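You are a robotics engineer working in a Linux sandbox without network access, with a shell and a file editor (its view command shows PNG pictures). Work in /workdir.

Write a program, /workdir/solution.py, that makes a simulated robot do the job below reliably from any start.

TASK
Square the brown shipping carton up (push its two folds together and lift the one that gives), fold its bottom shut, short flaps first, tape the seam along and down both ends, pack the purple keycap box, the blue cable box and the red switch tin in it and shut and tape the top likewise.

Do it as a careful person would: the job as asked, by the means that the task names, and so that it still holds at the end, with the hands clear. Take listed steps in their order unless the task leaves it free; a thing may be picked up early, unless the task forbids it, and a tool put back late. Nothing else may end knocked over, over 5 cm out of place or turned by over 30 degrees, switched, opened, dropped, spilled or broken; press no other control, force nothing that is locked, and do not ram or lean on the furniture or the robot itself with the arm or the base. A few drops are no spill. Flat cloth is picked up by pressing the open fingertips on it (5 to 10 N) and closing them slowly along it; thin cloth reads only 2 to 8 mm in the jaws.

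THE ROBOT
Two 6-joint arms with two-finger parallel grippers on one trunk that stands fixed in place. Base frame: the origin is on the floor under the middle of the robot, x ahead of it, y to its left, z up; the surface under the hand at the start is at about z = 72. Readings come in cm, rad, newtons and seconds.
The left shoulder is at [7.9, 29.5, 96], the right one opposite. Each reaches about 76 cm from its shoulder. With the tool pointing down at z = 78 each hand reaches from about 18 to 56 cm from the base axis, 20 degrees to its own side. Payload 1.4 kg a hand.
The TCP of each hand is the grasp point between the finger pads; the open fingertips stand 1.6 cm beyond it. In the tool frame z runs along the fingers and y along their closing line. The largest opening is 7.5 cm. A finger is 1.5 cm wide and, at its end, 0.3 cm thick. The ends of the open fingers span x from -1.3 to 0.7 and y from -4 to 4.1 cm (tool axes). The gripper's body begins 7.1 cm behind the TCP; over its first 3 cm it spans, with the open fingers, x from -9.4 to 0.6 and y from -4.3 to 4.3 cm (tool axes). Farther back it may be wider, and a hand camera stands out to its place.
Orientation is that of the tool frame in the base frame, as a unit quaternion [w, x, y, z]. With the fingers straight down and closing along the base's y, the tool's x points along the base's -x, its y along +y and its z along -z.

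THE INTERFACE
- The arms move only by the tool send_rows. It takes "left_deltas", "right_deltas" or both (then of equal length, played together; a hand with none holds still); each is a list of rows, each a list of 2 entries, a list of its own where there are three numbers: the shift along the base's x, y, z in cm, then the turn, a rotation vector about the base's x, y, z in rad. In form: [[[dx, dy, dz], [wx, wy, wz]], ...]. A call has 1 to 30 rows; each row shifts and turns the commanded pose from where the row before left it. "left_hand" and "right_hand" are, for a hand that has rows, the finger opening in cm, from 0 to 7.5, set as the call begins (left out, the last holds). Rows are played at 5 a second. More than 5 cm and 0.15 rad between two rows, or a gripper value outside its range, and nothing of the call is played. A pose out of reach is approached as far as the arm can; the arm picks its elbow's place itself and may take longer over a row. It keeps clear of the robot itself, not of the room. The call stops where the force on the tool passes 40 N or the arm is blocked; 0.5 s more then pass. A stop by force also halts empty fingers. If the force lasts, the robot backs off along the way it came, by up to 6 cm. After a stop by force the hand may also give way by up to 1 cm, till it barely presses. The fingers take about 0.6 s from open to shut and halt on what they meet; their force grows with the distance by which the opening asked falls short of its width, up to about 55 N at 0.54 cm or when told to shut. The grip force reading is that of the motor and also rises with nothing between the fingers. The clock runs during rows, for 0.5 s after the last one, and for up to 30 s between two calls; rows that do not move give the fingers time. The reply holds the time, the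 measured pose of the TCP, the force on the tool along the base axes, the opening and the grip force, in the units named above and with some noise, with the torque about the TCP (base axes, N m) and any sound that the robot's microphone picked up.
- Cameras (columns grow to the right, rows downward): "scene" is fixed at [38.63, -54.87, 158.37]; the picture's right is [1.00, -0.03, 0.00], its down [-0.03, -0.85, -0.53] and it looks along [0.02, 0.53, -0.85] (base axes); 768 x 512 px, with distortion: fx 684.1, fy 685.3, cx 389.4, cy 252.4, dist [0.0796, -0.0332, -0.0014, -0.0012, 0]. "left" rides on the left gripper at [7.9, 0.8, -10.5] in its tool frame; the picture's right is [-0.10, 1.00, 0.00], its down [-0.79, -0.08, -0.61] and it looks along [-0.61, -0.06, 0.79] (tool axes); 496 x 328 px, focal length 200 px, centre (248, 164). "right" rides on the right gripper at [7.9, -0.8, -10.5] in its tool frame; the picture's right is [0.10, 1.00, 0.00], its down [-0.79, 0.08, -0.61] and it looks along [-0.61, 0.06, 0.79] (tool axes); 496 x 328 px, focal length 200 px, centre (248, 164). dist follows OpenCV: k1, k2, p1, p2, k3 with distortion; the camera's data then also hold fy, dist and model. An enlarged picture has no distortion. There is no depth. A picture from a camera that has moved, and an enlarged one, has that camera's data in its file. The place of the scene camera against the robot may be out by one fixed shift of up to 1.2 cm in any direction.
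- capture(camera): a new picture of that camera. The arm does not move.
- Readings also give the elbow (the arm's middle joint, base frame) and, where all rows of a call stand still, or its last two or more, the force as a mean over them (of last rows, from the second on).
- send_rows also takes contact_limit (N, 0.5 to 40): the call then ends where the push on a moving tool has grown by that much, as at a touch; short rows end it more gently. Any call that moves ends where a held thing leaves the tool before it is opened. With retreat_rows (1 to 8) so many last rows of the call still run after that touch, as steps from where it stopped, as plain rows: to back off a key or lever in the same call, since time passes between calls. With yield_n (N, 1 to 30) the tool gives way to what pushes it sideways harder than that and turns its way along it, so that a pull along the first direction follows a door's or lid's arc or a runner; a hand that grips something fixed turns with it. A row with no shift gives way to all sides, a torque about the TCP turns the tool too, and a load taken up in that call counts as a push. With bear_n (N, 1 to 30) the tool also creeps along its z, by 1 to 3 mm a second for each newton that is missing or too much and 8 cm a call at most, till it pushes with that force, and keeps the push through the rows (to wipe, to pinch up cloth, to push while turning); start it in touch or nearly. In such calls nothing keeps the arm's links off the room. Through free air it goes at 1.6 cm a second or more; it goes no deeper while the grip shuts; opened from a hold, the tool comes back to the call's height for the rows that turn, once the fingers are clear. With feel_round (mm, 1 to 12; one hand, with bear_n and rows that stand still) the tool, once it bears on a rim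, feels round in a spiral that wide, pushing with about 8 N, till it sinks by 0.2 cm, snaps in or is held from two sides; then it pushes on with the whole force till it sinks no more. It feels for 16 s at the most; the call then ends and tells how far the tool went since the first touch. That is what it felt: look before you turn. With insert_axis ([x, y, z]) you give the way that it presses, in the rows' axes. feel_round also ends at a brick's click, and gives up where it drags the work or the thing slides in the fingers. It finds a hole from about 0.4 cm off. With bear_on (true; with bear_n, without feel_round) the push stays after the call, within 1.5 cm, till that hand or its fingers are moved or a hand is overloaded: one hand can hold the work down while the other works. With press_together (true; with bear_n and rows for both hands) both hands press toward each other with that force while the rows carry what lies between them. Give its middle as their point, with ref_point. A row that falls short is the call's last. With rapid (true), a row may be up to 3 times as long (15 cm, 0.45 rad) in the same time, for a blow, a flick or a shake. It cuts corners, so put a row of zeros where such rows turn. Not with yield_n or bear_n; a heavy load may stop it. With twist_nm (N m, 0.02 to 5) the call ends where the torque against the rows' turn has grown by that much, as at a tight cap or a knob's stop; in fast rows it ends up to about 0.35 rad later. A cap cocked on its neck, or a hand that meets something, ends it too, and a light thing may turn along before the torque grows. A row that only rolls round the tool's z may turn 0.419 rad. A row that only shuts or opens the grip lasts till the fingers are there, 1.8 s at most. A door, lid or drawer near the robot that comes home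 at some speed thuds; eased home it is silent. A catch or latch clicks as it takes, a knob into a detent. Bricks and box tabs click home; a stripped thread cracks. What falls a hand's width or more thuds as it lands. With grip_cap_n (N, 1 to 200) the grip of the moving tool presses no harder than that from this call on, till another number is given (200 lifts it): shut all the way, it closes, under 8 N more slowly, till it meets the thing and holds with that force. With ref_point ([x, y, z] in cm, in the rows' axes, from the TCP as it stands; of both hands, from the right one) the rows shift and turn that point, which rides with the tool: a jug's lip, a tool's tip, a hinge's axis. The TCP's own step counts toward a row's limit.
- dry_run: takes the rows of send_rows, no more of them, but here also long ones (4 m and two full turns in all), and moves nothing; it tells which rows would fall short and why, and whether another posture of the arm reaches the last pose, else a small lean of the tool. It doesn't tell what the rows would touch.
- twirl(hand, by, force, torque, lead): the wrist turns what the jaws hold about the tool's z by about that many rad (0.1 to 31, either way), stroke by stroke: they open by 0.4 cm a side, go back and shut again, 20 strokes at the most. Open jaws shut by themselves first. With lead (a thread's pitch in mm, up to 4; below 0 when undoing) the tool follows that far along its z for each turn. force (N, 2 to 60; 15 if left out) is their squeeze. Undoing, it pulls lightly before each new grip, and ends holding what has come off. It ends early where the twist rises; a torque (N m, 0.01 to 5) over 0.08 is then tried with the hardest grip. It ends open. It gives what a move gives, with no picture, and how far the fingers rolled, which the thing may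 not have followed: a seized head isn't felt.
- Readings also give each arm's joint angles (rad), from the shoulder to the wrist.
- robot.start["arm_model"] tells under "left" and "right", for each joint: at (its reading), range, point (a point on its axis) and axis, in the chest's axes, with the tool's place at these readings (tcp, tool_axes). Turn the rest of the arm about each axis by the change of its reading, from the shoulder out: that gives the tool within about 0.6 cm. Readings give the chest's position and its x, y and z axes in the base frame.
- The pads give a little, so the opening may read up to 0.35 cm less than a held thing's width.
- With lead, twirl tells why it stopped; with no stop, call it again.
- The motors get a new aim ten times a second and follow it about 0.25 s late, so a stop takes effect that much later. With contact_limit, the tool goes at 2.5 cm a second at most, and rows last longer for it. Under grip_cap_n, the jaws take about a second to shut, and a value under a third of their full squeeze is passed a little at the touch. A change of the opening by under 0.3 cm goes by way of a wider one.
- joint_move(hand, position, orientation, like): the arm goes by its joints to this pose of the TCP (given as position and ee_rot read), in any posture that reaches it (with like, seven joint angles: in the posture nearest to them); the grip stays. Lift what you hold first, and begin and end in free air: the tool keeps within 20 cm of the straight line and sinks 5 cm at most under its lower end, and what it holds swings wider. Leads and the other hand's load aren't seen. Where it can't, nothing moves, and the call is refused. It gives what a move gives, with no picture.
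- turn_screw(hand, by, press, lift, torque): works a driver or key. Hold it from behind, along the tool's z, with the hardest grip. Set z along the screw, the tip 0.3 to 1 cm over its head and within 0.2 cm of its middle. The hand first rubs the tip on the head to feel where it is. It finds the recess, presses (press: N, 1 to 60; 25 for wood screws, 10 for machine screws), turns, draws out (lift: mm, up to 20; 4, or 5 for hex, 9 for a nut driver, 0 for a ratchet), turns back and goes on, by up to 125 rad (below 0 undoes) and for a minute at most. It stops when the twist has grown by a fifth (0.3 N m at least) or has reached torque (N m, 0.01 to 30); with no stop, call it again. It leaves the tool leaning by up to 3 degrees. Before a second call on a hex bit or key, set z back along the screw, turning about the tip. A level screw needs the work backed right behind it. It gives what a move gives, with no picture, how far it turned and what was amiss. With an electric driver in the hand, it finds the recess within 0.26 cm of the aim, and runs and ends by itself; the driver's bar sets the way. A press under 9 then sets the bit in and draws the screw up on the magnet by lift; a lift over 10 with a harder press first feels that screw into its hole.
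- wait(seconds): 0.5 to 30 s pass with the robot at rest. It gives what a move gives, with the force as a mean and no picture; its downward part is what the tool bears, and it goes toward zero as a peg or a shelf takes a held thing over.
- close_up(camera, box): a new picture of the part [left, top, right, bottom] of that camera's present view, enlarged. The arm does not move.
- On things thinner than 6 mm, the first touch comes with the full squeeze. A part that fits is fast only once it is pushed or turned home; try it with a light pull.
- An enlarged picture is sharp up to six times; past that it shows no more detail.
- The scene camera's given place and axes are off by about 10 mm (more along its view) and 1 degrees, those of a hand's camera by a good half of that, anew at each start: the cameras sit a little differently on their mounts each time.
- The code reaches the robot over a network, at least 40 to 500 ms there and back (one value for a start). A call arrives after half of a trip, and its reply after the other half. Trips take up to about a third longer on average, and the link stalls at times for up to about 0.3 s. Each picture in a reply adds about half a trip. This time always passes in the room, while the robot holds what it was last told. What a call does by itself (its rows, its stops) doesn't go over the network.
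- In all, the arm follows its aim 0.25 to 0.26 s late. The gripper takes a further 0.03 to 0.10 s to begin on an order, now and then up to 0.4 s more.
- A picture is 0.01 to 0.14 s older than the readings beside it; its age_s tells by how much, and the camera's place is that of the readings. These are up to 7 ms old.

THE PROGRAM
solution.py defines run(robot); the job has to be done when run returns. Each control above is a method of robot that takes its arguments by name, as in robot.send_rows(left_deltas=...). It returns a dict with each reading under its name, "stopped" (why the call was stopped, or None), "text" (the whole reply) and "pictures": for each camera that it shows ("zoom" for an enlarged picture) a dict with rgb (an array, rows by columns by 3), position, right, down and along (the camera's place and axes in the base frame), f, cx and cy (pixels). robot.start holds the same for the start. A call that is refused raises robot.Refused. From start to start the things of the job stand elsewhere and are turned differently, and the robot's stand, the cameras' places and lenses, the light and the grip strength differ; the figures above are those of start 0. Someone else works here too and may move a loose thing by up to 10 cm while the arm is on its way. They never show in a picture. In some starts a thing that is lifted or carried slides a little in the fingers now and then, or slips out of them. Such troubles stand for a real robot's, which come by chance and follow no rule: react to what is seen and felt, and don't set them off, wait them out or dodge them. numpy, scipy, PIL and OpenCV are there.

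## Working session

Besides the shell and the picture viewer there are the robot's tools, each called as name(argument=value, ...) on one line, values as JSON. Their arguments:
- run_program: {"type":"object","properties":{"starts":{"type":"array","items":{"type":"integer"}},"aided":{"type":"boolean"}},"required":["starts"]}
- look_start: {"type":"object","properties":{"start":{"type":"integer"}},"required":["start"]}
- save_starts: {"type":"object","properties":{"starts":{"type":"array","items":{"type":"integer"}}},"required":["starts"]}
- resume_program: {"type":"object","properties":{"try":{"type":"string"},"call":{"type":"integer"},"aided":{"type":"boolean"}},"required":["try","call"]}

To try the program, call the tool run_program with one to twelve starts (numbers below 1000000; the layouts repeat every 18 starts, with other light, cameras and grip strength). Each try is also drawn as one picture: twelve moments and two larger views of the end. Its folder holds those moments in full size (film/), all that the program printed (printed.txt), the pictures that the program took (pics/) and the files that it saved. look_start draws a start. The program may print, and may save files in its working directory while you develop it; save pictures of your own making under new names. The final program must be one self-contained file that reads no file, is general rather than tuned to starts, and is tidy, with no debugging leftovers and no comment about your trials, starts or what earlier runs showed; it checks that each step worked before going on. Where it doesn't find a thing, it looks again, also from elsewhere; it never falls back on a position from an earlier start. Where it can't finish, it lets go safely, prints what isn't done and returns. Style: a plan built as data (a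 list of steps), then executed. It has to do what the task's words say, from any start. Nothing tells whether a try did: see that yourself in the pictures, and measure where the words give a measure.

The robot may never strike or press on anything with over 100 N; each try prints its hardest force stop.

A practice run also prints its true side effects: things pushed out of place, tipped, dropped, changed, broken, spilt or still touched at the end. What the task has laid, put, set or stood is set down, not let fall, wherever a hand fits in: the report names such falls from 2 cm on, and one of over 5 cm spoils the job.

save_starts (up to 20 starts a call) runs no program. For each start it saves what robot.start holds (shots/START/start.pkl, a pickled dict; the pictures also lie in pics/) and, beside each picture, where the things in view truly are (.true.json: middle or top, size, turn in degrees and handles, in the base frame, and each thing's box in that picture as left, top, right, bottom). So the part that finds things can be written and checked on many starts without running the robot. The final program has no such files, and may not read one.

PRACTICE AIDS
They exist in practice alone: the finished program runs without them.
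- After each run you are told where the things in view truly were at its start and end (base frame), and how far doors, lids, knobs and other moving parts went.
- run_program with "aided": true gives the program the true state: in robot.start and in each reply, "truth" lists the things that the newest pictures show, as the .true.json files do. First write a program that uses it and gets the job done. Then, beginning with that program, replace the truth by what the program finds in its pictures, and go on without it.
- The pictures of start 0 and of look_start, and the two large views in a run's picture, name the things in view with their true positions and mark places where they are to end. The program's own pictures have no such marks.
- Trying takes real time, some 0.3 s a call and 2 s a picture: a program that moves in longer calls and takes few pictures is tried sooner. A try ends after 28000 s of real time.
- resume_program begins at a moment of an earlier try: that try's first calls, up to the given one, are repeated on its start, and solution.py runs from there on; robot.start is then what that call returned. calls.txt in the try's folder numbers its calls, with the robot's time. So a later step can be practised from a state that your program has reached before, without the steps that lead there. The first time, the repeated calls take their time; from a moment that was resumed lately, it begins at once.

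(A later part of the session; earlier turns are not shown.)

```bash
cd /workdir/src; cat k_tape.py l_pack.py dbg.py t1.py t2.py t3.py tail.py ed.py dry.py fake.py
```

```text
    # ---- taping

    def taping_place(self):
        """Where the carton's seam can be run along with the gun while the other hand holds it."""
        return min(self.board[0] + 9.5, 47), max(-16, self.gun.y + 27), 45

    def roller_goal(self, across, along, up, nose, push=(0, 0, 0)):
        """The right hand's goal for the gun's roller at a point of the carton, the nose turned ahead from straight down."""
        axes, roller = self.carton.axes, self.carton.at(across, along, up)
        G = axes @ rx(nose) @ frame(-X, -Z)
        p, force = roller + G @ (Gun.GRIP - Gun.ROLLER), axes @ push
        return p, G @ TAPING_HOLD, np.r_[force, np.cross((roller - p) / 100, force)]

    def roller(self):
        p, R = self.right.pose
        return p + R @ TAPING_HOLD.T @ (Gun.ROLLER - Gun.GRIP)

    def hold_shut(self):
        """Press both long flaps down with the left hand's fingers astride the seam."""
        body, arm = self.body, self.left

        def fingers(up, force=0):
            return tip(self.carton.at(0, 6.5, up), self.carton.axes @ ry(-5) @ rx(-40) @ rz(-90) @ DOWN, -Z * force)
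        self.approach(lambda: self.see_carton((0, 4, 0, 4)), lambda: {arm: fingers(9)}, 7.5)
        body.move({arm: fingers(7)})
        body.settle(arm)
        for up, gap, force in (4, 7.5, 3), (2, 7.5, 9), (.8, 7.5, 12), (.3, 4, 10):
            body.move({arm: fingers(up, force)}, {arm: gap}, step=.6)
            say(up, self.carton.local(arm.tip), arm.felt(arm.tip), truth())
        if self.carton.local(arm.tip)[2] > 1.5:
            raise Trouble('the long flaps did not shut')
        self.carton.flaps[:] = 90

    def take_gun(self):
        body, arm = self.body, self.right
        self.grasp_gun(TAPING_HOLD)
        arm.load = 4.2, (vec(-.25, -1.3, 0) - Gun.GRIP) @ TAPING_HOLD, carry(Gun.BALLS, -Gun.GRIP @ TAPING_HOLD, TAPING_HOLD.T)
        body.move({arm: arm.by(Z * 12)}, step=1.5)
        self.check_grip(arm, 2.1, Gun.name)

    def put_gun(self):
        body, arm = self.body, self.right
        p, R = self.gun_grasp(self.gun, TAPING_HOLD)
        self.go(arm, (p + Z * 10, R))
        body.move({arm: (p + Z * 3, R)}, step=2)
        body.move({arm: (p, R)}, step=.8)
        arm.load = None
        body.move({arm: (p, R)})
        body.grip(arm, 6)
        body.move({arm: (p + Z * 10, R)})

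    def tape(self):
        """Run one strip up the right end, along the seam and down the left end, and pull it off the roll."""
        body, left, right, carton = self.body, self.left, self.right, self.carton
        across = 0

        def roll(along, up, nose, push_along=0, push_up=0, gain=.5):
            nonlocal across
            n = len(body.heard)
            body.move({right: self.roller_goal(across, along, up, nose, (0, push_along, push_up))}, step=1.2)
            at = carton.local(self.roller())
            across = np.clip(across - gain * at[0], -1.5, 1.5)
            say('%.1f %.1f %d' % (along, up, nose), at, (right.felt(self.roller()) @ carton.axes).round(), *body.heard[n:])
            return at[1:]
        self.go(right, self.roller_goal(0, -15.5, -6.3, 15))
        roll(-14, -6.3, 15, gain=1)
        wall = roll(-11.8, -6.3, 15, 5.5)[0]
        for up in -4.3, -2.3, -.4:
            roll(wall, up, 15, 5.5)
        for up, force in (-.4, 3), (.2, 3), (.2, 1.8), (.7, 1.8), (1.2, 1.8), (1.6, 1.8), (2, 1.8), (2.3, 2.2), (2.6, 2.6):
            along = roll(wall, up, 15, force)[0]
            if along > wall + 1.1:
                break
        else:
            raise Trouble('the roller did not get over the edge')
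        up = 1.3
        for along in np.linspace(max(along, wall + 2), .5, 5):
            up = roll(along, up, 15, .5, -7)[1]
        say(truth()); keep('mid', self.eyes.scene(carton.centre), self.eyes.hand(left), self.eyes.hand(right))
        R = rz(-90) @ ry(-70) @ rz(40) @ DOWN
        body.move({left: [left.by(carton.axes @ shift) for shift in ((0, 2, 3), (12, 2, 6))]})
        self.go(left, tip(carton.at(10, 2, 4), R), 0)
        body.move({left: tip(carton.at(5.3, 2, 2), R)})
        body.settle(left)
        body.move({left: tip(carton.at(5.3, 2, .5), R, -Z * 12)}, step=1)
        st(left); keep('held', self.eyes.scene(carton.centre), self.eyes.hand(left))
        for along, nose in (3, 0), (5, -25), (7, -52):
            up = roll(along, up, nose, 0, -6)[1]
        for aim in np.arange(8.8, 14, .8):
            top = up
            along, up = roll(aim, top, nose, 0, -5)
            if up < top - .8:
                break
        along = roll(along, top - 2, nose, -2)[0]
        for down in 2, 3.5, 5, 6.5, 7.8:
            along = roll(along, top - down, nose, -5.5)[0]
        roll(along + 2, top - 7, nose)
        say(truth()); keep('end', self.eyes.scene(carton.centre), self.eyes.hand(right))
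        roll(15, 0, -45)
        roll(14, 7, -20)
        body.move({left: [left.by(Z * 3), left.by(vec(0, 15, 8))]})

    # ---- moving the carton between both hands

    def clamp(self, place, height, force, out=0, roll=0):
        """Goals with the open left fingers and the shut right ones on the end walls of a carton at a place."""
        axes, lean = rz(place[2]), np.interp(roll, (0, 60, 90, 120, 180), (35, 0, 0, -30, -38))
        holds = {self.left: axes @ ry(roll) @ rx(lean) @ frame(-Y, -Z), self.right: rz(-15) @ rx(-35) @ frame(Y, Z) @ rz(-135)}
        return {arm: tip(vec(*place[:2], BOARD + height) + axes[:, 1] * arm.sign * (10.9 + out), R, -axes[:, 1] * arm.sign * force)
                for arm, R in holds.items()}

    def close_in(self, height):
        """Bring both hands lightly against the end walls."""
        body = self.body
        self.approach(self.see_carton, lambda: self.clamp(self.carton.place, height, 0, 3.5), {self.left: 7.5, self.right: 0})
        body.move(self.clamp(self.carton.place, height, 0, 1))
        body.settle(*body.arms)
        body.move(self.clamp(self.carton.place, height, 8), step=.5)

    def slide_carton(self, place):
        """Slide the carton to a place once its short flaps keep it square."""
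        height = 11 if self.carton.stance == 'standing' else 5.5
        self.close_in(height)
        self.body.both([self.clamp(at, height, 8) for at in np.linspace(self.carton.place, place, 8)]
                       + [self.clamp(place, height, 0), self.clamp(place, height, 0, 3.5)], step=1.2, turn=4)
        self.carton.x, self.carton.y, self.carton.turn = place
        if self.see_carton() > 3:
            raise Trouble('the carton did not slide to its place')

    def turn_over(self):
        """Clamp the carton between its end walls, lift it, roll it over with the left hand and set it on its bottom."""
        body, left, right = self.body, self.left, self.right

        def through(*stages):
            body.both([self.clamp(*stage) for stage in stages], step=1.2, turn=5)
            say(stages[-1][1:], truth()[:45], (left.tip - right.tip) @ rz(stages[-1][0][2]), left.felt(left.tip), right.felt(right.tip))
        self.slide_carton((43, -8, 0))
        self.close_in(10.8)
        place = self.carton.place
        through((place, 10.8, 14))
        through((place, 15.5, 14))
        for a in range(0, 180, 60):
            through(*[(place, 15.5, 14, 0, roll) for roll in range(a + 15, a + 61, 15)])
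            keep('roll', self.eyes.scene(self.carton.centre, 70))
        through((PACK_AT, 9, 14, 0, 180), (PACK_AT, 6.3, 14, 0, 180))
        through((PACK_AT, 6.3, 0, 0, 180), (PACK_AT, 7, 0, 4, 180))
        self.carton = Carton(*PACK_AT, 'upright', 90)
        self.see_carton(3)

    # ---- packing

    def way_in(self, item, depth):
        """The left hand's poses from above the flaps down to an item's place, each as clear of the card as can be."""
        arm, carton, boxes = self.left, self.carton, stack(self.carton.boxes()[0::3] + self.carton.boxes()[1::3])
        lowest = max(BOARD + 3.5, BOARD + 1.6 + item.size[2] - depth) - carton.at(0, 0, 0)[2]

        def pose(up, across, pitch):
            low = ramp(up, lowest + 10, lowest + 3)
            return tip(carton.at(across, item.slot * (.5 + low / 2), up),
                       carton.axes @ rx(12 * np.sign(item.slot) * low) @ ry(pitch) @ DOWN)
        way, last = [], vec(-3.5, 4)
        for up in np.linspace(lowest, 12.5, 10):
            last = max(last + np.mgrid[-1:1.1:1 / 3, -9:4:3].reshape(2, -1).T,
                       key=lambda option: min(self.ease(arm, [pose(up, *option)], boxes, 6), 1.6) - norm((option - last) / (30, 150)))
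            way.append(pose(up, *last))
        return way[::-1]

    def packed(self, item, picture):
        """Whether a picture from above shows an item's colour through the carton's mouth."""
        points = np.array([self.carton.at(a, b, item.size[2] - 9.1) for a in np.arange(-7, 7.1, .5) for b in np.arange(-10, 10.1, .5)])
        area = picture.sample(picture.tones[item.tone] * picture.free, picture.project(points)).sum() / 4
        say(item.tone, area)
        return area > 5

    def pack(self, name):
        """Take an item and set it down in its place in the carton."""
        item, arm, body = self.items[name], self.left, self.body
        self.go(self.right, self.right.away)
        depth = self.pick(item, self.packing_grasps(item))[4]
        self.approach(self.see_carton, lambda: {arm: self.way_in(item, depth)[0]}, None)
        way = self.way_in(item, depth)
        self.check_grip(arm, item.size[1], item.name)
        body.move({arm: way[0]})
        body.settle(arm)
        body.move({arm: way}, step=1.2)
        st(arm, G['T'].get(name, {}).get('centre'))
        arm.load = None
        body.grip(arm, item.size[1] + .9)
        body.move({arm: way[::-1]}, step=2)
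        item.x, item.y = self.carton.at(0, item.slot, 0)[:2]
        picture = self.peer(arm, self.carton.centre)
        keep('in', picture)
        if not self.packed(item, picture):
            raise Trouble(f'the {name} is not in the carton')

import pickle, base64, time, zlib
from PIL import Image
np.set_printoptions(precision=1,suppress=True,linewidth=190)
G=dict(n=0,k=0,T={},fresh=set(),last=None)
def DEBUG_FIT(pics,uv,sup,kinds): G['last']=(pics,uv,sup,kinds)
def overlay():
    pics,uvs,sup,kinds=G['last']; out=[]; k=0
    for pic,uv in zip(pics,uvs):
        im=(pic.rgb*(.65+.35*pic.free[...,None])).astype('uint8')
        for p in np.clip(uv,-99,9999):
            cv2.circle(im,tuple(np.rint(p*4).astype(int).tolist()),int(im.shape[1]/100),((0,255,0) if kinds[k] else (0,255,255)) if sup[k]>.4 else ((255,0,0) if kinds[k] else (255,0,255)),-1,shift=2); k+=1
        out.append(im)
    return out
def keep(name,*ims):
    for im in ims or overlay():
        G['k']+=1; Image.fromarray(getattr(im,'rgb',im)).save('v%03d_%s.jpg'%(G['k'],name),quality=90)
def DEBUG_CAL(job,fit,pics):
    say('cal',len(pics),'%.2f'%fit.share,fit.x[:6],fit.x[13:19],fit.x[28:34],truth()[:28])
_call=Body.call
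def call(self,name,**k):
    G['n']+=1; r=_call(self,name,**k); G['r']=r
    if 'truth' in r:
        G['fresh']=set()
        for t in r['truth']:
            n=t['name'].replace('brown shipping carton','c'); G['T'][n]=t; G['fresh'].add(n)
    if name=='send_rows':
        extra=[l for l in r['text'].split('\n') if not l.startswith(('clock','left_','right_','chest','left joints allow','right joints allow','heard: rip'))]
        if extra: print('  [%d]'%G['n'],' | '.join(extra)[:300])
    return r
Body.call=call
def truth():
    T=G['T']; o=[]
    if 'c' not in T or 'c back wall' not in T: return ''
    f=lambda n:'' if n in G['fresh'] else '?'
    g=lambda n:('%d%s'%(T[n]['now'],f(n)) if n in T else '-')
    return 'T%s %s %d t%d w%s b %s t %s'%(f('c')+f('c back wall'),(vec(*T['c']['centre'])+T['c back wall']['centre'])/2,wrap(T['c']['yaw']+90,180),T['c']['tilt'],g('c back wall'),*[' '.join(g('c %s %s flap'%(w,e)) for w in('right','back','left','front')) for e in('bottom','top')])
def say(*a): print('#%d'%G['n'],*a)
def st(arm,tag=''): say(tag,arm.name[0],arm.pose[0],'err',arm.pose[0]-arm.want[0],np.degrees(rotvec(arm.pose[1]@arm.want[1].T)).round(0),'felt',arm.felt(arm.tip),'gap',arm.gap)
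def flat(o): return {k:v for k,v in o.__dict__.items() if k not in('body','eyes','left','right','robot','arms')}
class P(pickle.Pickler):
    def persistent_id(s,o): return o.__name__ if isinstance(o,type) and globals().get(o.__name__) is o else None
class U(pickle.Unpickler):
    def persistent_load(s,n): return globals()[n]
def dump(name,o):
    with open(name,'wb') as f: P(f).dump(o)
def save(job,tag):
    ov=job.eyes.overview; ov.rgb=ov.chroma=ov.free=None; ov.light=np.zeros(ov.light.shape,'uint8')
    dump('state_%s.pkl'%tag,([flat(o) for o in(job,job.eyes,job.body,job.left,job.right)],G['n'],G['T'])); say('SAVED',tag,'%ds'%time.process_time())
def begin(robot):
    if 'BLOB' not in globals(): return Job(robot)
    import io
    ds,G['n'],G['T']=U(io.BytesIO(zlib.decompress(base64.b64decode(BLOB)))).load()
    job,eyes,body,l,r=os_=[c.__new__(c) for c in(Job,Eyes,Body,Arm,Arm)]
    for o,d in zip(os_,ds): o.__dict__.update(d)
    job.body=eyes.body=body; job.eyes=eyes; job.left=body.left=l; job.right=body.right=r; body.arms=(l,r); body.robot=robot
    body.call('wait',seconds=.5); return job
def DEBUG_SPOT(thing,fit):
    t=G['T'].get(thing.name,G['T'].get('red '+thing.name,{}))
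    if fit is None: say('spot',thing.name,'none'); return
    bad=fit.share<.75 or (t and norm(fit.x[:2]-vec(*t['centre'][:2])-(rz(t['yaw'])[:2,:2]@(3.25,.78) if 'gun' in thing.name else 0))>1.1)
    if bad or G.get('v'): say('spot',thing.name[:4],fit.x,'%.2f'%fit.share,fit.count,t.get('centre'),t.get('yaw')); keep(thing.name[:4])
def DEBUG_CARTON(c,fit,pics):
    say('see',c.centre,'%d w%d'%(c.turn,c.corner),c.flaps.round(),'%.2f'%fit.share,fit.count,truth()); keep('c%d'%G['n'])
def view(job,arm,point,d,up=Z,dist=22):
    best=None
    for a in range(-180,180,15):
        R=frame(-unit(d),up)@rz(a)@frame(Eyes.SIGHT,X).T; g=point-R@(Eyes.SIGHT*dist+Eyes.LENS),R
        m=min(arm.margin(g)*10,job.body.room(arm,arm.joints(g),job.obstacles()))
        if best is None or m>best[0]: best=m,g
    job.go(arm,best[1],7.5); keep('view',job.eyes.hand(arm)); job.go(arm,arm.away)
def run(robot):
    job=begin(robot); G['v']=1
    job.calibrate(); job.survey(); save(job,'a')
    for n in sorted(job.items,key=lambda n:job.items[n].x): job.set_aside(n)
    save(job,'b'); job.go(job.left,job.left.away); job.turn_gun(); save(job,'c'); job.align_flat(); save(job,'d'); job.square(); save(job,'e'); job.stand(); save(job,'f')
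LEAN=8
def run(robot):
    job=begin(robot); job.square(); save(job,'e'); job.stand(); save(job,'f')
def run(robot):
    job=begin(robot); c=job.carton
    keep('s',job.eyes.scene(c.at(0,-2,-3),36))
    view(job,job.left,c.at(0,10.5,-3),c.axes@(0,1,.9)); view(job,job.right,c.at(0,-10.5,-3),c.axes@(-.7,-.7,.7))
_run=run
def run(robot):
    import traceback
    try: _run(robot)
    except Exception as e:
        print('FAIL #%d'%G['n'],repr(e),[(f.name,f.lineno) for f in traceback.extract_tb(e.__traceback__)[1:]],truth())
        if robot: keep('fail',*[robot.capture(camera=c)['pictures'][c]['rgb'] for c in('scene','left','right')])
import glob,sys
def sub(a,b):
    hit=[f for f in sorted(glob.glob('/workdir/src/[a-z]_*.py'))+['/workdir/src/dbg.py'] if a in open(f).read()]
    if len(hit)!=1 or open(hit[0]).read().count(a)!=1: print('!! NOT UNIQUE',hit,a[:70]); return
    s=open(hit[0]).read(); open(hit[0],'w').write(s.replace(a,b))
def method(text):
    """replace the method or function of the same name"""
    import re
    text=text.strip('\n'); m=re.match(r'( *)def (\w+)\(',text); ind,name=m.groups()
    pat=re.compile(r'^%sdef %s\(.*?(?=\n+ {0,%d}\S|\n*\Z)'%(ind,name,len(ind)),re.S|re.M)
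    hit=[f for f in sorted(glob.glob('/workdir/src/[a-z]_*.py')) if pat.search(open(f).read())]
    if len(hit)!=1 or len(pat.findall(open(hit[0]).read()))!=1: print('!! NOT UNIQUE',hit,name); return
    s=open(hit[0]).read(); open(hit[0],'w').write(pat.sub(lambda _:text,s))
# dry.py: run solution.py (built with -r) against an ideal robot with vision stubbed; report margins and clearances
import pickle,sys,numpy as np,runpy,inspect
from scipy.spatial.transform import Rotation as Ro
M=runpy.run_path('/workdir/solution.py'); g=M['run'].__globals__
Job,Body,Eyes,Arm=[g[k] for k in('Job','Body','Eyes','Arm')]
def where(): return next((f.function,f.lineno) for f in inspect.stack()[2:] if isinstance(f.frame.f_locals.get('self'),Job) and f.function not in('go','approach'))
def play(s,paths,grips=None):
    for a in paths: a.read=a.q; a.command=paths[a][-1]
    for a,v in (grips or {}).items(): a.gap=v
_move=Body.move
def move(s,goals,*a,**k):
    _move(s,goals,*a,**k); o=[]
    for arm,gs in goals.items():
        gs=gs if isinstance(gs,list) else [gs]
        w=min(gs,key=arm.margin)
        if arm.margin(w)<.03: o.append('%s margin %.2f %s'%(arm.name,arm.margin(w),(arm.inverse(w[0]-arm.shift,w[1])-arm.zero).round(2).tolist()))
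        c=g['box_gap'](arm.balls(arm.q)[:-7],g['CHEST'])
        if c<1: o.append('chest %.1f'%c)
    d=g['ball_gap'](s.left.balls(s.left.q),s.right.balls(s.right.q))
    if d<1.5: o.append('load %.1f'%d)
    L=s.right.load; s.right.load=None; d=g['ball_gap'](s.left.balls(s.left.q),s.right.balls(s.right.q)); s.right.load=L
    if d<4: o.append('pair %.1f'%d)
    if o: print(where(),*o)
g['G']['r']={}; Body.play=play; Body.move=move; Body.call=lambda *a,**k:{}
Job.see_carton=lambda *a,**k:0; Job.find=lambda *a,**k:0; Job.check_grip=lambda *a,**k:0
_ro=Job.roller; Job.roller=lambda s:_ro(s)+s.carton.axes[:,1]*2*(s.carton.local(_ro(s))[2]>1 and s.carton.local(_ro(s))[1]<-11.5)-g['Z']*2*(s.carton.local(_ro(s))[2]>0 and 13>s.carton.local(_ro(s))[1]>11.5)
Job.packed=lambda *a:1; Eyes.scene=Eyes.hand=lambda *a,**k:0
for k in('keep','save','st')+(() if 'v' in sys.argv else ('say',)): g[k]=lambda *a,**k:0
M['run'](None)
import pickle,sys,numpy as np,runpy
from scipy.spatial.transform import Rotation as Ro
class R:
    class Refused(Exception): pass
    def __init__(s,n):
        s.start=pickle.load(open('/workdir/shots/%d/start.pkl'%n,'rb')); s.r={k:v for k,v in s.start.items() if k!='pictures'}; s.r['stopped']=None; s.r['text']='clock'
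    def send_rows(s,**k):
        for h in('left','right'):
            for d,w in k.get(h+'_deltas',[]):
                s.r[h+'_position']=list(np.array(s.r[h+'_position'])+d); s.r[h+'_ee_rot']=list(np.roll((Ro.from_rotvec(w)*Ro.from_quat(np.roll(s.r[h+'_ee_rot'],-1))).as_quat(),1))
            s.r[h+'_finger_gap']=k.get(h+'_hand',s.r[h+'_finger_gap'])
        return dict(s.r)
    def wait(s,**k): return dict(s.r)
    def capture(s,camera): return dict(s.r,pictures=s.start['pictures'])
    def close_up(s,camera,box): return dict(s.r,pictures=dict(zoom=s.start['pictures'][camera]))
runpy.run_path('/workdir/solution.py')['run'](R(int(sys.argv[1])))
```

```bash
cd /workdir/src; cat d_vision.py
```

```text
# ---------------------------------------------------------------- vision

class Picture:
    """A picture with its camera, maps of how much each pixel is of a colour, and a mask of what no arm hides."""

    def __init__(self, camera, shot):
        self.camera, self.rgb, self.f = camera, shot['rgb'], shot['f']
        self.centre = vec(shot['cx'], shot['cy']) - .5
        self.pose = self.given = vec(*shot['position']), frame(shot['along'], vec(*shot['right']))
        r, g, b = cv2.split(cv2.GaussianBlur(self.rgb.astype('float32'), (0, 0), .8) + 4)
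        self.chroma = np.dstack([np.log(r / b), np.log(g / np.sqrt(r * b))])
        self.light = np.log((r + g + b) / 3)
        self.free = np.ones_like(self.light)
        self.tones, self.q = {}, None

    def balance(self, grey):
        """Make the colour maps, given the chroma of the grey board."""
        warm, green = cv2.split(self.chroma - np.float32(grey))
        lit = ramp(self.light, 3.2, 3.6)
        self.tones = dict(
            card=ramp(warm, .12, .45) * ramp(np.abs(green - .1 * warm), .16, .08) * ramp(warm, 1.4, 1.1),
            board=ramp(np.hypot(warm / 2, green), .16, .04) * ramp(self.light, 3.7, 4.1),
            purple=ramp(green, -.05, -.35) * ramp(np.abs(warm + .2), .5, .3) * lit,
            blue=ramp(warm, -.1, -.7) * ramp(green, -.25, -.15) * lit,
            red=ramp(green, -.08, -.34) * ramp(warm, .15, .45) * lit,
            tape=ramp(warm, .8, 1.05) * ramp(green, -.15, -.05) * lit,
            bare=ramp(np.abs(warm - .3 * green), .2, .1) * ramp(green, -.1, -.05) * lit)

    def project(self, points, pose=None):
        eye, R = pose or self.pose
        d = (points - eye) @ R
        return self.centre + self.f * d[..., :2] / np.maximum(d[..., 2:], .01)

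    def rays(self, pixels, pose):
        return np.c_[(pixels - self.centre) / self.f, np.ones(len(pixels))] @ pose[1].T

    @staticmethod
    def sample(image, pixels):
        grid = np.clip(pixels, -9, 9999).astype('float32').reshape(len(pixels), -1, 2)
        return cv2.remap(image, grid[..., 0], grid[..., 1], cv2.INTER_LINEAR).reshape(pixels.shape[:-1])

    def hide(self, balls, margin):
        depth = (balls[:, :3] - self.pose[0]) @ self.pose[1][:, 2]
        balls, depth = balls[depth > balls[:, 3] + 1], depth[depth > balls[:, 3] + 1]
        if len(balls):
            ring = np.c_[cos(np.arange(8) * 45), sin(np.arange(8) * 45)]
            pixels = self.project(balls[:, :3])[:, None] + ring * (self.f * (balls[:, 3] + margin) / depth)[:, None, None]
            cv2.fillConvexPoly(self.free, cv2.convexHull(np.clip(pixels, -9999, 9999).reshape(-1, 2).astype('int32')), 0)


def cast(boxes, eye, rays):
    """Depth, face normal and box of each ray's first hit; the depth is a million where it hits nothing."""
    centres, axes, halves = boxes
    start = np.einsum('bi,bij->bj', eye - centres, axes)[:, None]
    way = rays @ axes + 1e-9
    a, b = (-halves[:, None] - start) / way, (halves[:, None] - start) / way
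    near = np.minimum(a, b)
    depth = near.max(2)
    depth = np.where((depth < np.maximum(a, b).min(2)) & (depth > 0), depth, 1e6)
    box, ray = depth.argmin(0), np.arange(len(rays))
    face = near[box, ray].argmax(1)
    return depth[box, ray], -axes[box, :, face] * np.sign(way[box, ray, face])[:, None], box


INNER, OUTER, RIM = range(3)                        # an edge within a thing, against the background, of the board


def outline(picture, pose, boxes, pitch):
    """Visible points on the boxes' outlines: their box, place in it, normal in the picture and kind."""
    centres, axes, halves = boxes
    eyes = np.einsum('bi,bij->bj', pose[0] - centres, axes)
    box, along, places = [], [], []
    for k, (eye, half) in enumerate(zip(eyes, halves)):
        for a, i, j in (0, 1, 2), (1, 2, 0), (2, 0, 1):
            count = int(2 * half[a] / pitch)
            for si, sj in (1, 1), (1, -1), (-1, 1), (-1, -1):
                if (si * eye[i] > half[i]) != (sj * eye[j] > half[j]):
                    points = np.zeros((count, 3))
                    points[:, a], points[:, i], points[:, j] = (2 * np.arange(count) + 1) / max(count, 1) - 1, si, sj
                    box, along, places = box + [k] * count, along + [a] * count, places + [points * half]
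    box, places = np.array(box), np.vstack(places)
    points = centres[box] + np.einsum('nij,nj->ni', axes[box], places)
    pixels, depth = picture.project(points, pose), (points - pose[0]) @ pose[1][:, 2]
    tangent = (picture.project(points + axes[box, :, along] * .1, pose) - pixels) * 10
    length, scale = np.linalg.norm(tangent, axis=1) + 1e-9, picture.f / np.maximum(depth, 1)
    normal = tangent[:, ::-1] * (1, -1) / length[:, None]
    inward = picture.project(points + (centres[box] - points) * .01, pose) - pixels
    normal *= -np.sign((inward * normal).sum(1, keepdims=True))
    (within, face, _), (own, _, hit), (beside, _, _), (beyond, next_face, _) = (
        cast(boxes, pose[0], picture.rays(pixels + normal * scale[:, None] * d, pose)) for d in (-.5, -.02, .08, .5))
    outer = (beyond > 1e5) & (beside > 1e5)
    inner = (beyond < 1e5) & (within < 1e5) & (((face * next_face).sum(1) < .9) | (beyond > depth + 2.5))
    seen = (depth > 4) & ((own > depth - .3) | (hit == box)) & (outer | inner) & (length > scale / 4)
    seen &= picture.sample(picture.free, pixels) > .5
    return box[seen], places[seen], normal[seen], outer[seen].astype(int)


def edge_profiles(picture, tone, pixels, normals, kinds, span):
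    """For each point, how much the places along its normal look like the expected edge."""
    line = pixels[:, None] + np.arange(-span - 2, span + 3)[:, None] * normals[:, None]
    aside = (normals[:, ::-1] * (1.5, -1.5))[:, None]

    def along(image):
        return sum(picture.sample(image, line + k * aside) for k in (-1, 0, 1)) / 3

    def fall(v):
        return (v[:, 1:-3] - v[:, 3:-1]) * .6 + (v[:, :-4] - v[:, 4:]) * .5
    colour, free = along(picture.tones[tone]), along(picture.free) > .99
    inside, outside = colour[:, :-4], colour[:, 4:]
    contrast = np.abs(fall(along(picture.light)))
    contrast /= contrast + .12
    looks = [.7 * ramp(contrast, .15, 1) * inside * outside,
             np.maximum(fall(colour), 0) + .15 * contrast * inside * (1 - .7 * outside),
             np.maximum(fall(along(picture.tones['board'])), 0)]
    return np.choose(kinds[:, None], looks) ** 2 * free[:, :-4] * free[:, 4:]


def search(slopes, profiles, offset, rng, tries=500):
    """A random search for the step that puts most points on edges."""
    span, rows = profiles.shape[1] // 2, np.arange(len(profiles))[:, None]
    strength, ways = np.linalg.svd(slopes, full_matrices=False)[1:]
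    ways = np.eye(len(offset)) if len(offset) < 30 else ways[:max(1, (strength > .1 * len(rows) ** .5).sum())]
    slopes, offset, size = slopes @ ways.T, ways @ offset, (tries, len(ways))
    steps = rng.normal(size=size) * rng.uniform(0, 1.3, (tries, 1)) - offset * rng.integers(0, 2, (tries, 1))
    for share in 4, 4, 6, 6, 9, 9, 14, 14, 20, 20:
        blur = max(span / share, 1)
        soft = cv2.GaussianBlur(cv2.dilate(profiles, np.ones((1, int(blur) | 1))), (0, 1), blur * .8)
        table = np.log(.15 + np.pad(soft, ((0, 0), (1, 1))) * min(1 + blur / 4, 2))
        places = np.clip(np.rint(slopes @ steps.T).astype(int) + span + 1, 0, 2 * span + 2)
        best = steps[np.argsort(2 * ((steps + offset) ** 2).sum(1) - table[rows, places].sum(0))[:40]]
        a, b, c = best[rng.integers(0, 40, (3, tries))]
        jumps = rng.normal(size=size) * (rng.random(size) < 1.5 / len(ways)) * 2.5 / share
        steps = np.vstack([best, a + (b - c) * rng.uniform(0, .8, (tries, 1)) + jumps])
    return steps[0] @ ways


def polish(slopes, profiles, offset, step):
    """Pull the points onto the nearest edges. Gives the step, each point's support and the information matrix."""
    places = np.arange(profiles.shape[1]) - profiles.shape[1] // 2
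    for width in 3, 2.5, 2, 1.5, 1.5, 1.2, 1.2:
        now = slopes @ step
        near = profiles * np.exp(-.5 * ((places - now[:, None]) / width) ** 2)
        mass = near.sum(1)
        support = mass / (mass + .3)
        weighted = slopes.T * support / 4
        information = weighted @ slopes + np.eye(len(step))
        pull = (near @ places / (mass + 1e-9) - now) * (1 + 1.2 / width ** 2)
        step = step + np.linalg.solve(information, weighted @ pull - step - offset)
    return step, support, information


@dataclass
class Fit:
    x: np.ndarray
    spread: np.ndarray
    share: float = 0.                               # of the outline's points that lie on edges
    count: int = 0


def fit_edges(model, guess, spread, pictures, tone='card', spans=(40, 14, 7), pitch=1., start=None):
    """Fit a model's outline to the pictures' edges.

    model(x) gives boxes, the board's rim and the cameras' poses; x is guess + spread @ (unit normal numbers).
    """
    x, rng = np.array(guess if start is None else start, float), np.random.default_rng(0)
    for span in spans:
        boxes, rim, poses = model(x)
        boxes, views = stack(boxes), []
        for picture, pose in zip(pictures, poses):
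            box, places, normals, kinds = outline(picture, pose, boxes, pitch)
            shown = np.zeros(len(rim), bool)
            if len(rim):
                pixels = picture.project(rim, pose)
                across = (np.roll(pixels, -1, 0) - pixels)[:, ::-1] * (-1, 1)
                shown = ((rim - pose[0]) @ pose[1][:, 2] > 6) & (picture.sample(picture.free, pixels) > .5)
                shown &= cast(boxes, pose[0], picture.rays(pixels, pose))[0] > 1e5
                normals = np.vstack([normals, across[shown] / np.linalg.norm(across[shown], axis=1, keepdims=True)])
            views.append((box, places, shown, normals, np.r_[kinds, np.full(shown.sum(), RIM)]))

        def draw(x):
            boxes, rim, poses = model(x)
            centres, axes, _ = stack(boxes)
            return [picture.project(np.vstack([centres[box] + np.einsum('nij,nj->ni', axes[box], places), rim[shown]]), pose)
                    for picture, pose, (box, places, shown, _, _) in zip(pictures, poses, views)]
        drawn = draw(x)
        normals, kinds = np.vstack([view[3] for view in views]), np.concatenate([view[4] for view in views])
        if (kinds != INNER).sum() < 12:
            return Fit(x, spread)
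        slopes = np.column_stack([((np.vstack(draw(x + way / 50)) - np.vstack(drawn)) * normals).sum(1) * 50
                                  for way in spread.T])
        profiles = np.vstack([edge_profiles(picture, tone, pixels, *view[3:], span)
                              for picture, pixels, view in zip(pictures, drawn, views) if len(pixels)]).astype('float32')
        offset = np.linalg.lstsq(spread, x - guess, rcond=None)[0]
        step = search(slopes, profiles, offset, rng) if span > 10 else 0 * offset
        step, support, information = polish(slopes, profiles, offset, step)
        x = x + spread @ step
    found = support[kinds != INNER] > .4
    DEBUG_FIT(pictures, draw(x), support, kinds)
    return Fit(x, spread @ np.linalg.cholesky(np.linalg.inv(information)), found.mean(), int((support > .4).sum()))


def plan_view(pictures, tone, middle, reach, height):
    """A colour map laid onto a level square, 3 px to the cm with rows along x: +1 where it shows, -1 where not."""
    steps = np.arange(-3 * reach, 3 * reach + 1) / 3
    points = np.stack(np.meshgrid(middle[0] + steps, middle[1] + steps, [height], indexing='ij'), -1)[:, :, 0]
    total, weight = 0, 1e-3
    for picture in pictures:
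        pixels = picture.project(points)
        rays = points - picture.pose[0]
        steep = picture.sample(picture.free, pixels) * ramp(-rays[..., 2] / np.linalg.norm(rays, axis=2), .35, .9) ** 2
        total, weight = total + steep * (2 * picture.sample(picture.tones[tone], pixels) - 1), weight + steep
    return (total / weight).astype('float32')


def match(plan, middle, shape, turns):
    """The best score, x, y and turn of a shape in a plan view. shape(x, y) is +1 on it and -1 on its surround."""
    half = min(len(plan) // 2, 150)
    x, y = np.mgrid[-half:half + 1, -half:half + 1] / 3
    found = []
    for turn in turns:
        kernel = shape(x * cos(turn) + y * sin(turn), y * cos(turn) - x * sin(turn)).astype('float32')
        score = cv2.filter2D(plan, -1, kernel / np.abs(kernel).sum(), borderType=cv2.BORDER_CONSTANT)
        at = np.array(np.unravel_index(score.argmax(), score.shape))
        found.append((float(score.max()), *(middle[:2] + (at - len(plan) // 2) / 3), float(turn)))
    return max(found)


def rectangle(length, width, surround):
    def shape(x, y):
        out = np.maximum(np.abs(x) - length / 2, np.abs(y) - width / 2)
        return 2. * (out < 0) - (out < surround)
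    return shape


def gun_shape(x, y):
    out = np.minimum(np.hypot(x, y) - 3.8, np.maximum(np.abs(x + 12.1) - 6.5, np.abs(y + 2.6) - 1.4))
    return 2. * (out < 0) - (out < 1.5)


def blobs(plan, middle, area):
    """x, y and turn of the patches in a plan view that are of about an area."""
    mask = cv2.morphologyEx((plan > 0).astype('uint8'), cv2.MORPH_CLOSE, np.ones((5, 5)))
    found = []
    for contour in cv2.findContours(mask, cv2.RETR_EXTERNAL, cv2.CHAIN_APPROX_SIMPLE)[0]:
        if .25 < cv2.contourArea(cv2.convexHull(contour)) / 9 / area < 2.8:
            corners = cv2.boxPoints(cv2.minAreaRect(contour))[:, ::-1]
            side = max(np.diff(corners[:3], axis=0), key=norm)
            found.append((*(middle[:2] + (corners.mean(0) - len(plan) // 2) / 3), bearing(side)))
    return found


def nudged(pose, error):
    """A camera's pose, shifted and turned in its own axes."""
    return pose[0] + pose[1] @ error[:3], pose[1] @ spin(error[3:])


class Eyes:
    """The three cameras."""
    SIGHT = vec(-.38, 0, .925)                      # a hand camera's free line of sight, in the tool frame
    LENS = vec(7.9, 0, -10.5)

    def __init__(self, body):
        self.body = body
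        self.overview = Picture('scene', body.robot.start['pictures']['scene'])
        self.scene_error = np.zeros(6)
        self.grey = dict.fromkeys(('scene', 'left', 'right'), (-.03, -.02))

    def true_pose(self, picture):
        if picture.camera == 'scene':
            eye, R = self.overview.given
            moved = nudged((eye, R), self.scene_error)
            return picture.given[0] + moved[0] - eye, moved[1] @ R.T @ picture.given[1]
        arm = getattr(self.body, picture.camera)
        (read_p, read_R), (p, R) = arm.chain(picture.q)[2], arm.place(picture.q)
        turn = R @ read_R.T
        return nudged((p + turn @ (picture.given[0] - read_p), turn @ picture.given[1]), arm.mount)

    def develop(self, camera, shot):
        picture = Picture(camera, shot)
        if camera != 'scene':
            picture.q = getattr(self.body, camera).read
        picture.pose = self.true_pose(picture)
        picture.balance(self.grey[camera])
        for arm in self.body.arms:
            for i, part in enumerate(arm.parts(arm.read)):
                if arm.name != camera or i != 6:
                    picture.hide(part, .45 if arm.name == camera else 1)
        return picture

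    def hand(self, arm):
        return self.develop(arm.name, self.body.call('capture', camera=arm.name)['pictures'][arm.name])

    def scene(self, at=None, width=60):
        """The scene camera's whole view, or so many cm of it round a point."""
        size = vec(*self.overview.light.shape[::-1])
        middle = half = size / 2
        if at is not None:
            half = half * min(1, self.overview.f * width / norm(at - self.overview.given[0]) / size[0])
            middle = np.clip(self.overview.project(at), half, size - half)
        box = np.rint(np.r_[middle - half, middle + half]).astype(int).tolist()
        return self.develop('scene', self.body.call('close_up', camera='scene', box=box)['pictures']['zoom'])

    def learn_grey(self, pictures, middle):
        """Take each camera's colour cast from the board round a point."""
        points = middle + np.mgrid[-16:17, -30:31, 0:1].reshape(3, -1).T
        for camera in {picture.camera for picture in pictures}:
            own, values = [picture for picture in pictures if picture.camera == camera], []
            for picture in own:
                pixels = picture.project(points)
                warm, green, light, free = (picture.sample(image, pixels) for image in (
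                    *cv2.split(picture.chroma), picture.light, picture.free))
                values.append(np.c_[warm, green][(free > .99) & (abs(warm + .05) < .3) & (abs(green + .02) < .1) & (light > 4.2)])
            if sum(map(len, values)) > 50:
                self.grey[camera] = np.median(np.vstack(values), axis=0)
            for picture in own:
                picture.balance(self.grey[camera])

    def locate(self, shape, guess, spread, pictures, **options):
        """Fit the boxes shape(x) to pictures, allowing for what is left of each camera's error."""
        n = len(guess)
        slack = [(.1, .1, .05) if picture.camera == 'scene' else (.2, .2, .3) for picture in pictures]

        def model(x):
            errors = x[n:].reshape(-1, 3)
            return shape(x[:n]), np.zeros((0, 3)), [nudged(picture.pose, vec(a, b, 0, 0, 0, c))
                                                    for picture, (a, b, c) in zip(pictures, errors)]
        fit = fit_edges(model, np.r_[guess, np.zeros(3 * len(pictures))], np.diag(np.r_[spread, np.ravel(slack)]),
                        pictures, **options)
        return replace(fit, x=fit.x[:n], spread=np.linalg.norm(fit.spread[:n], axis=1))
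```

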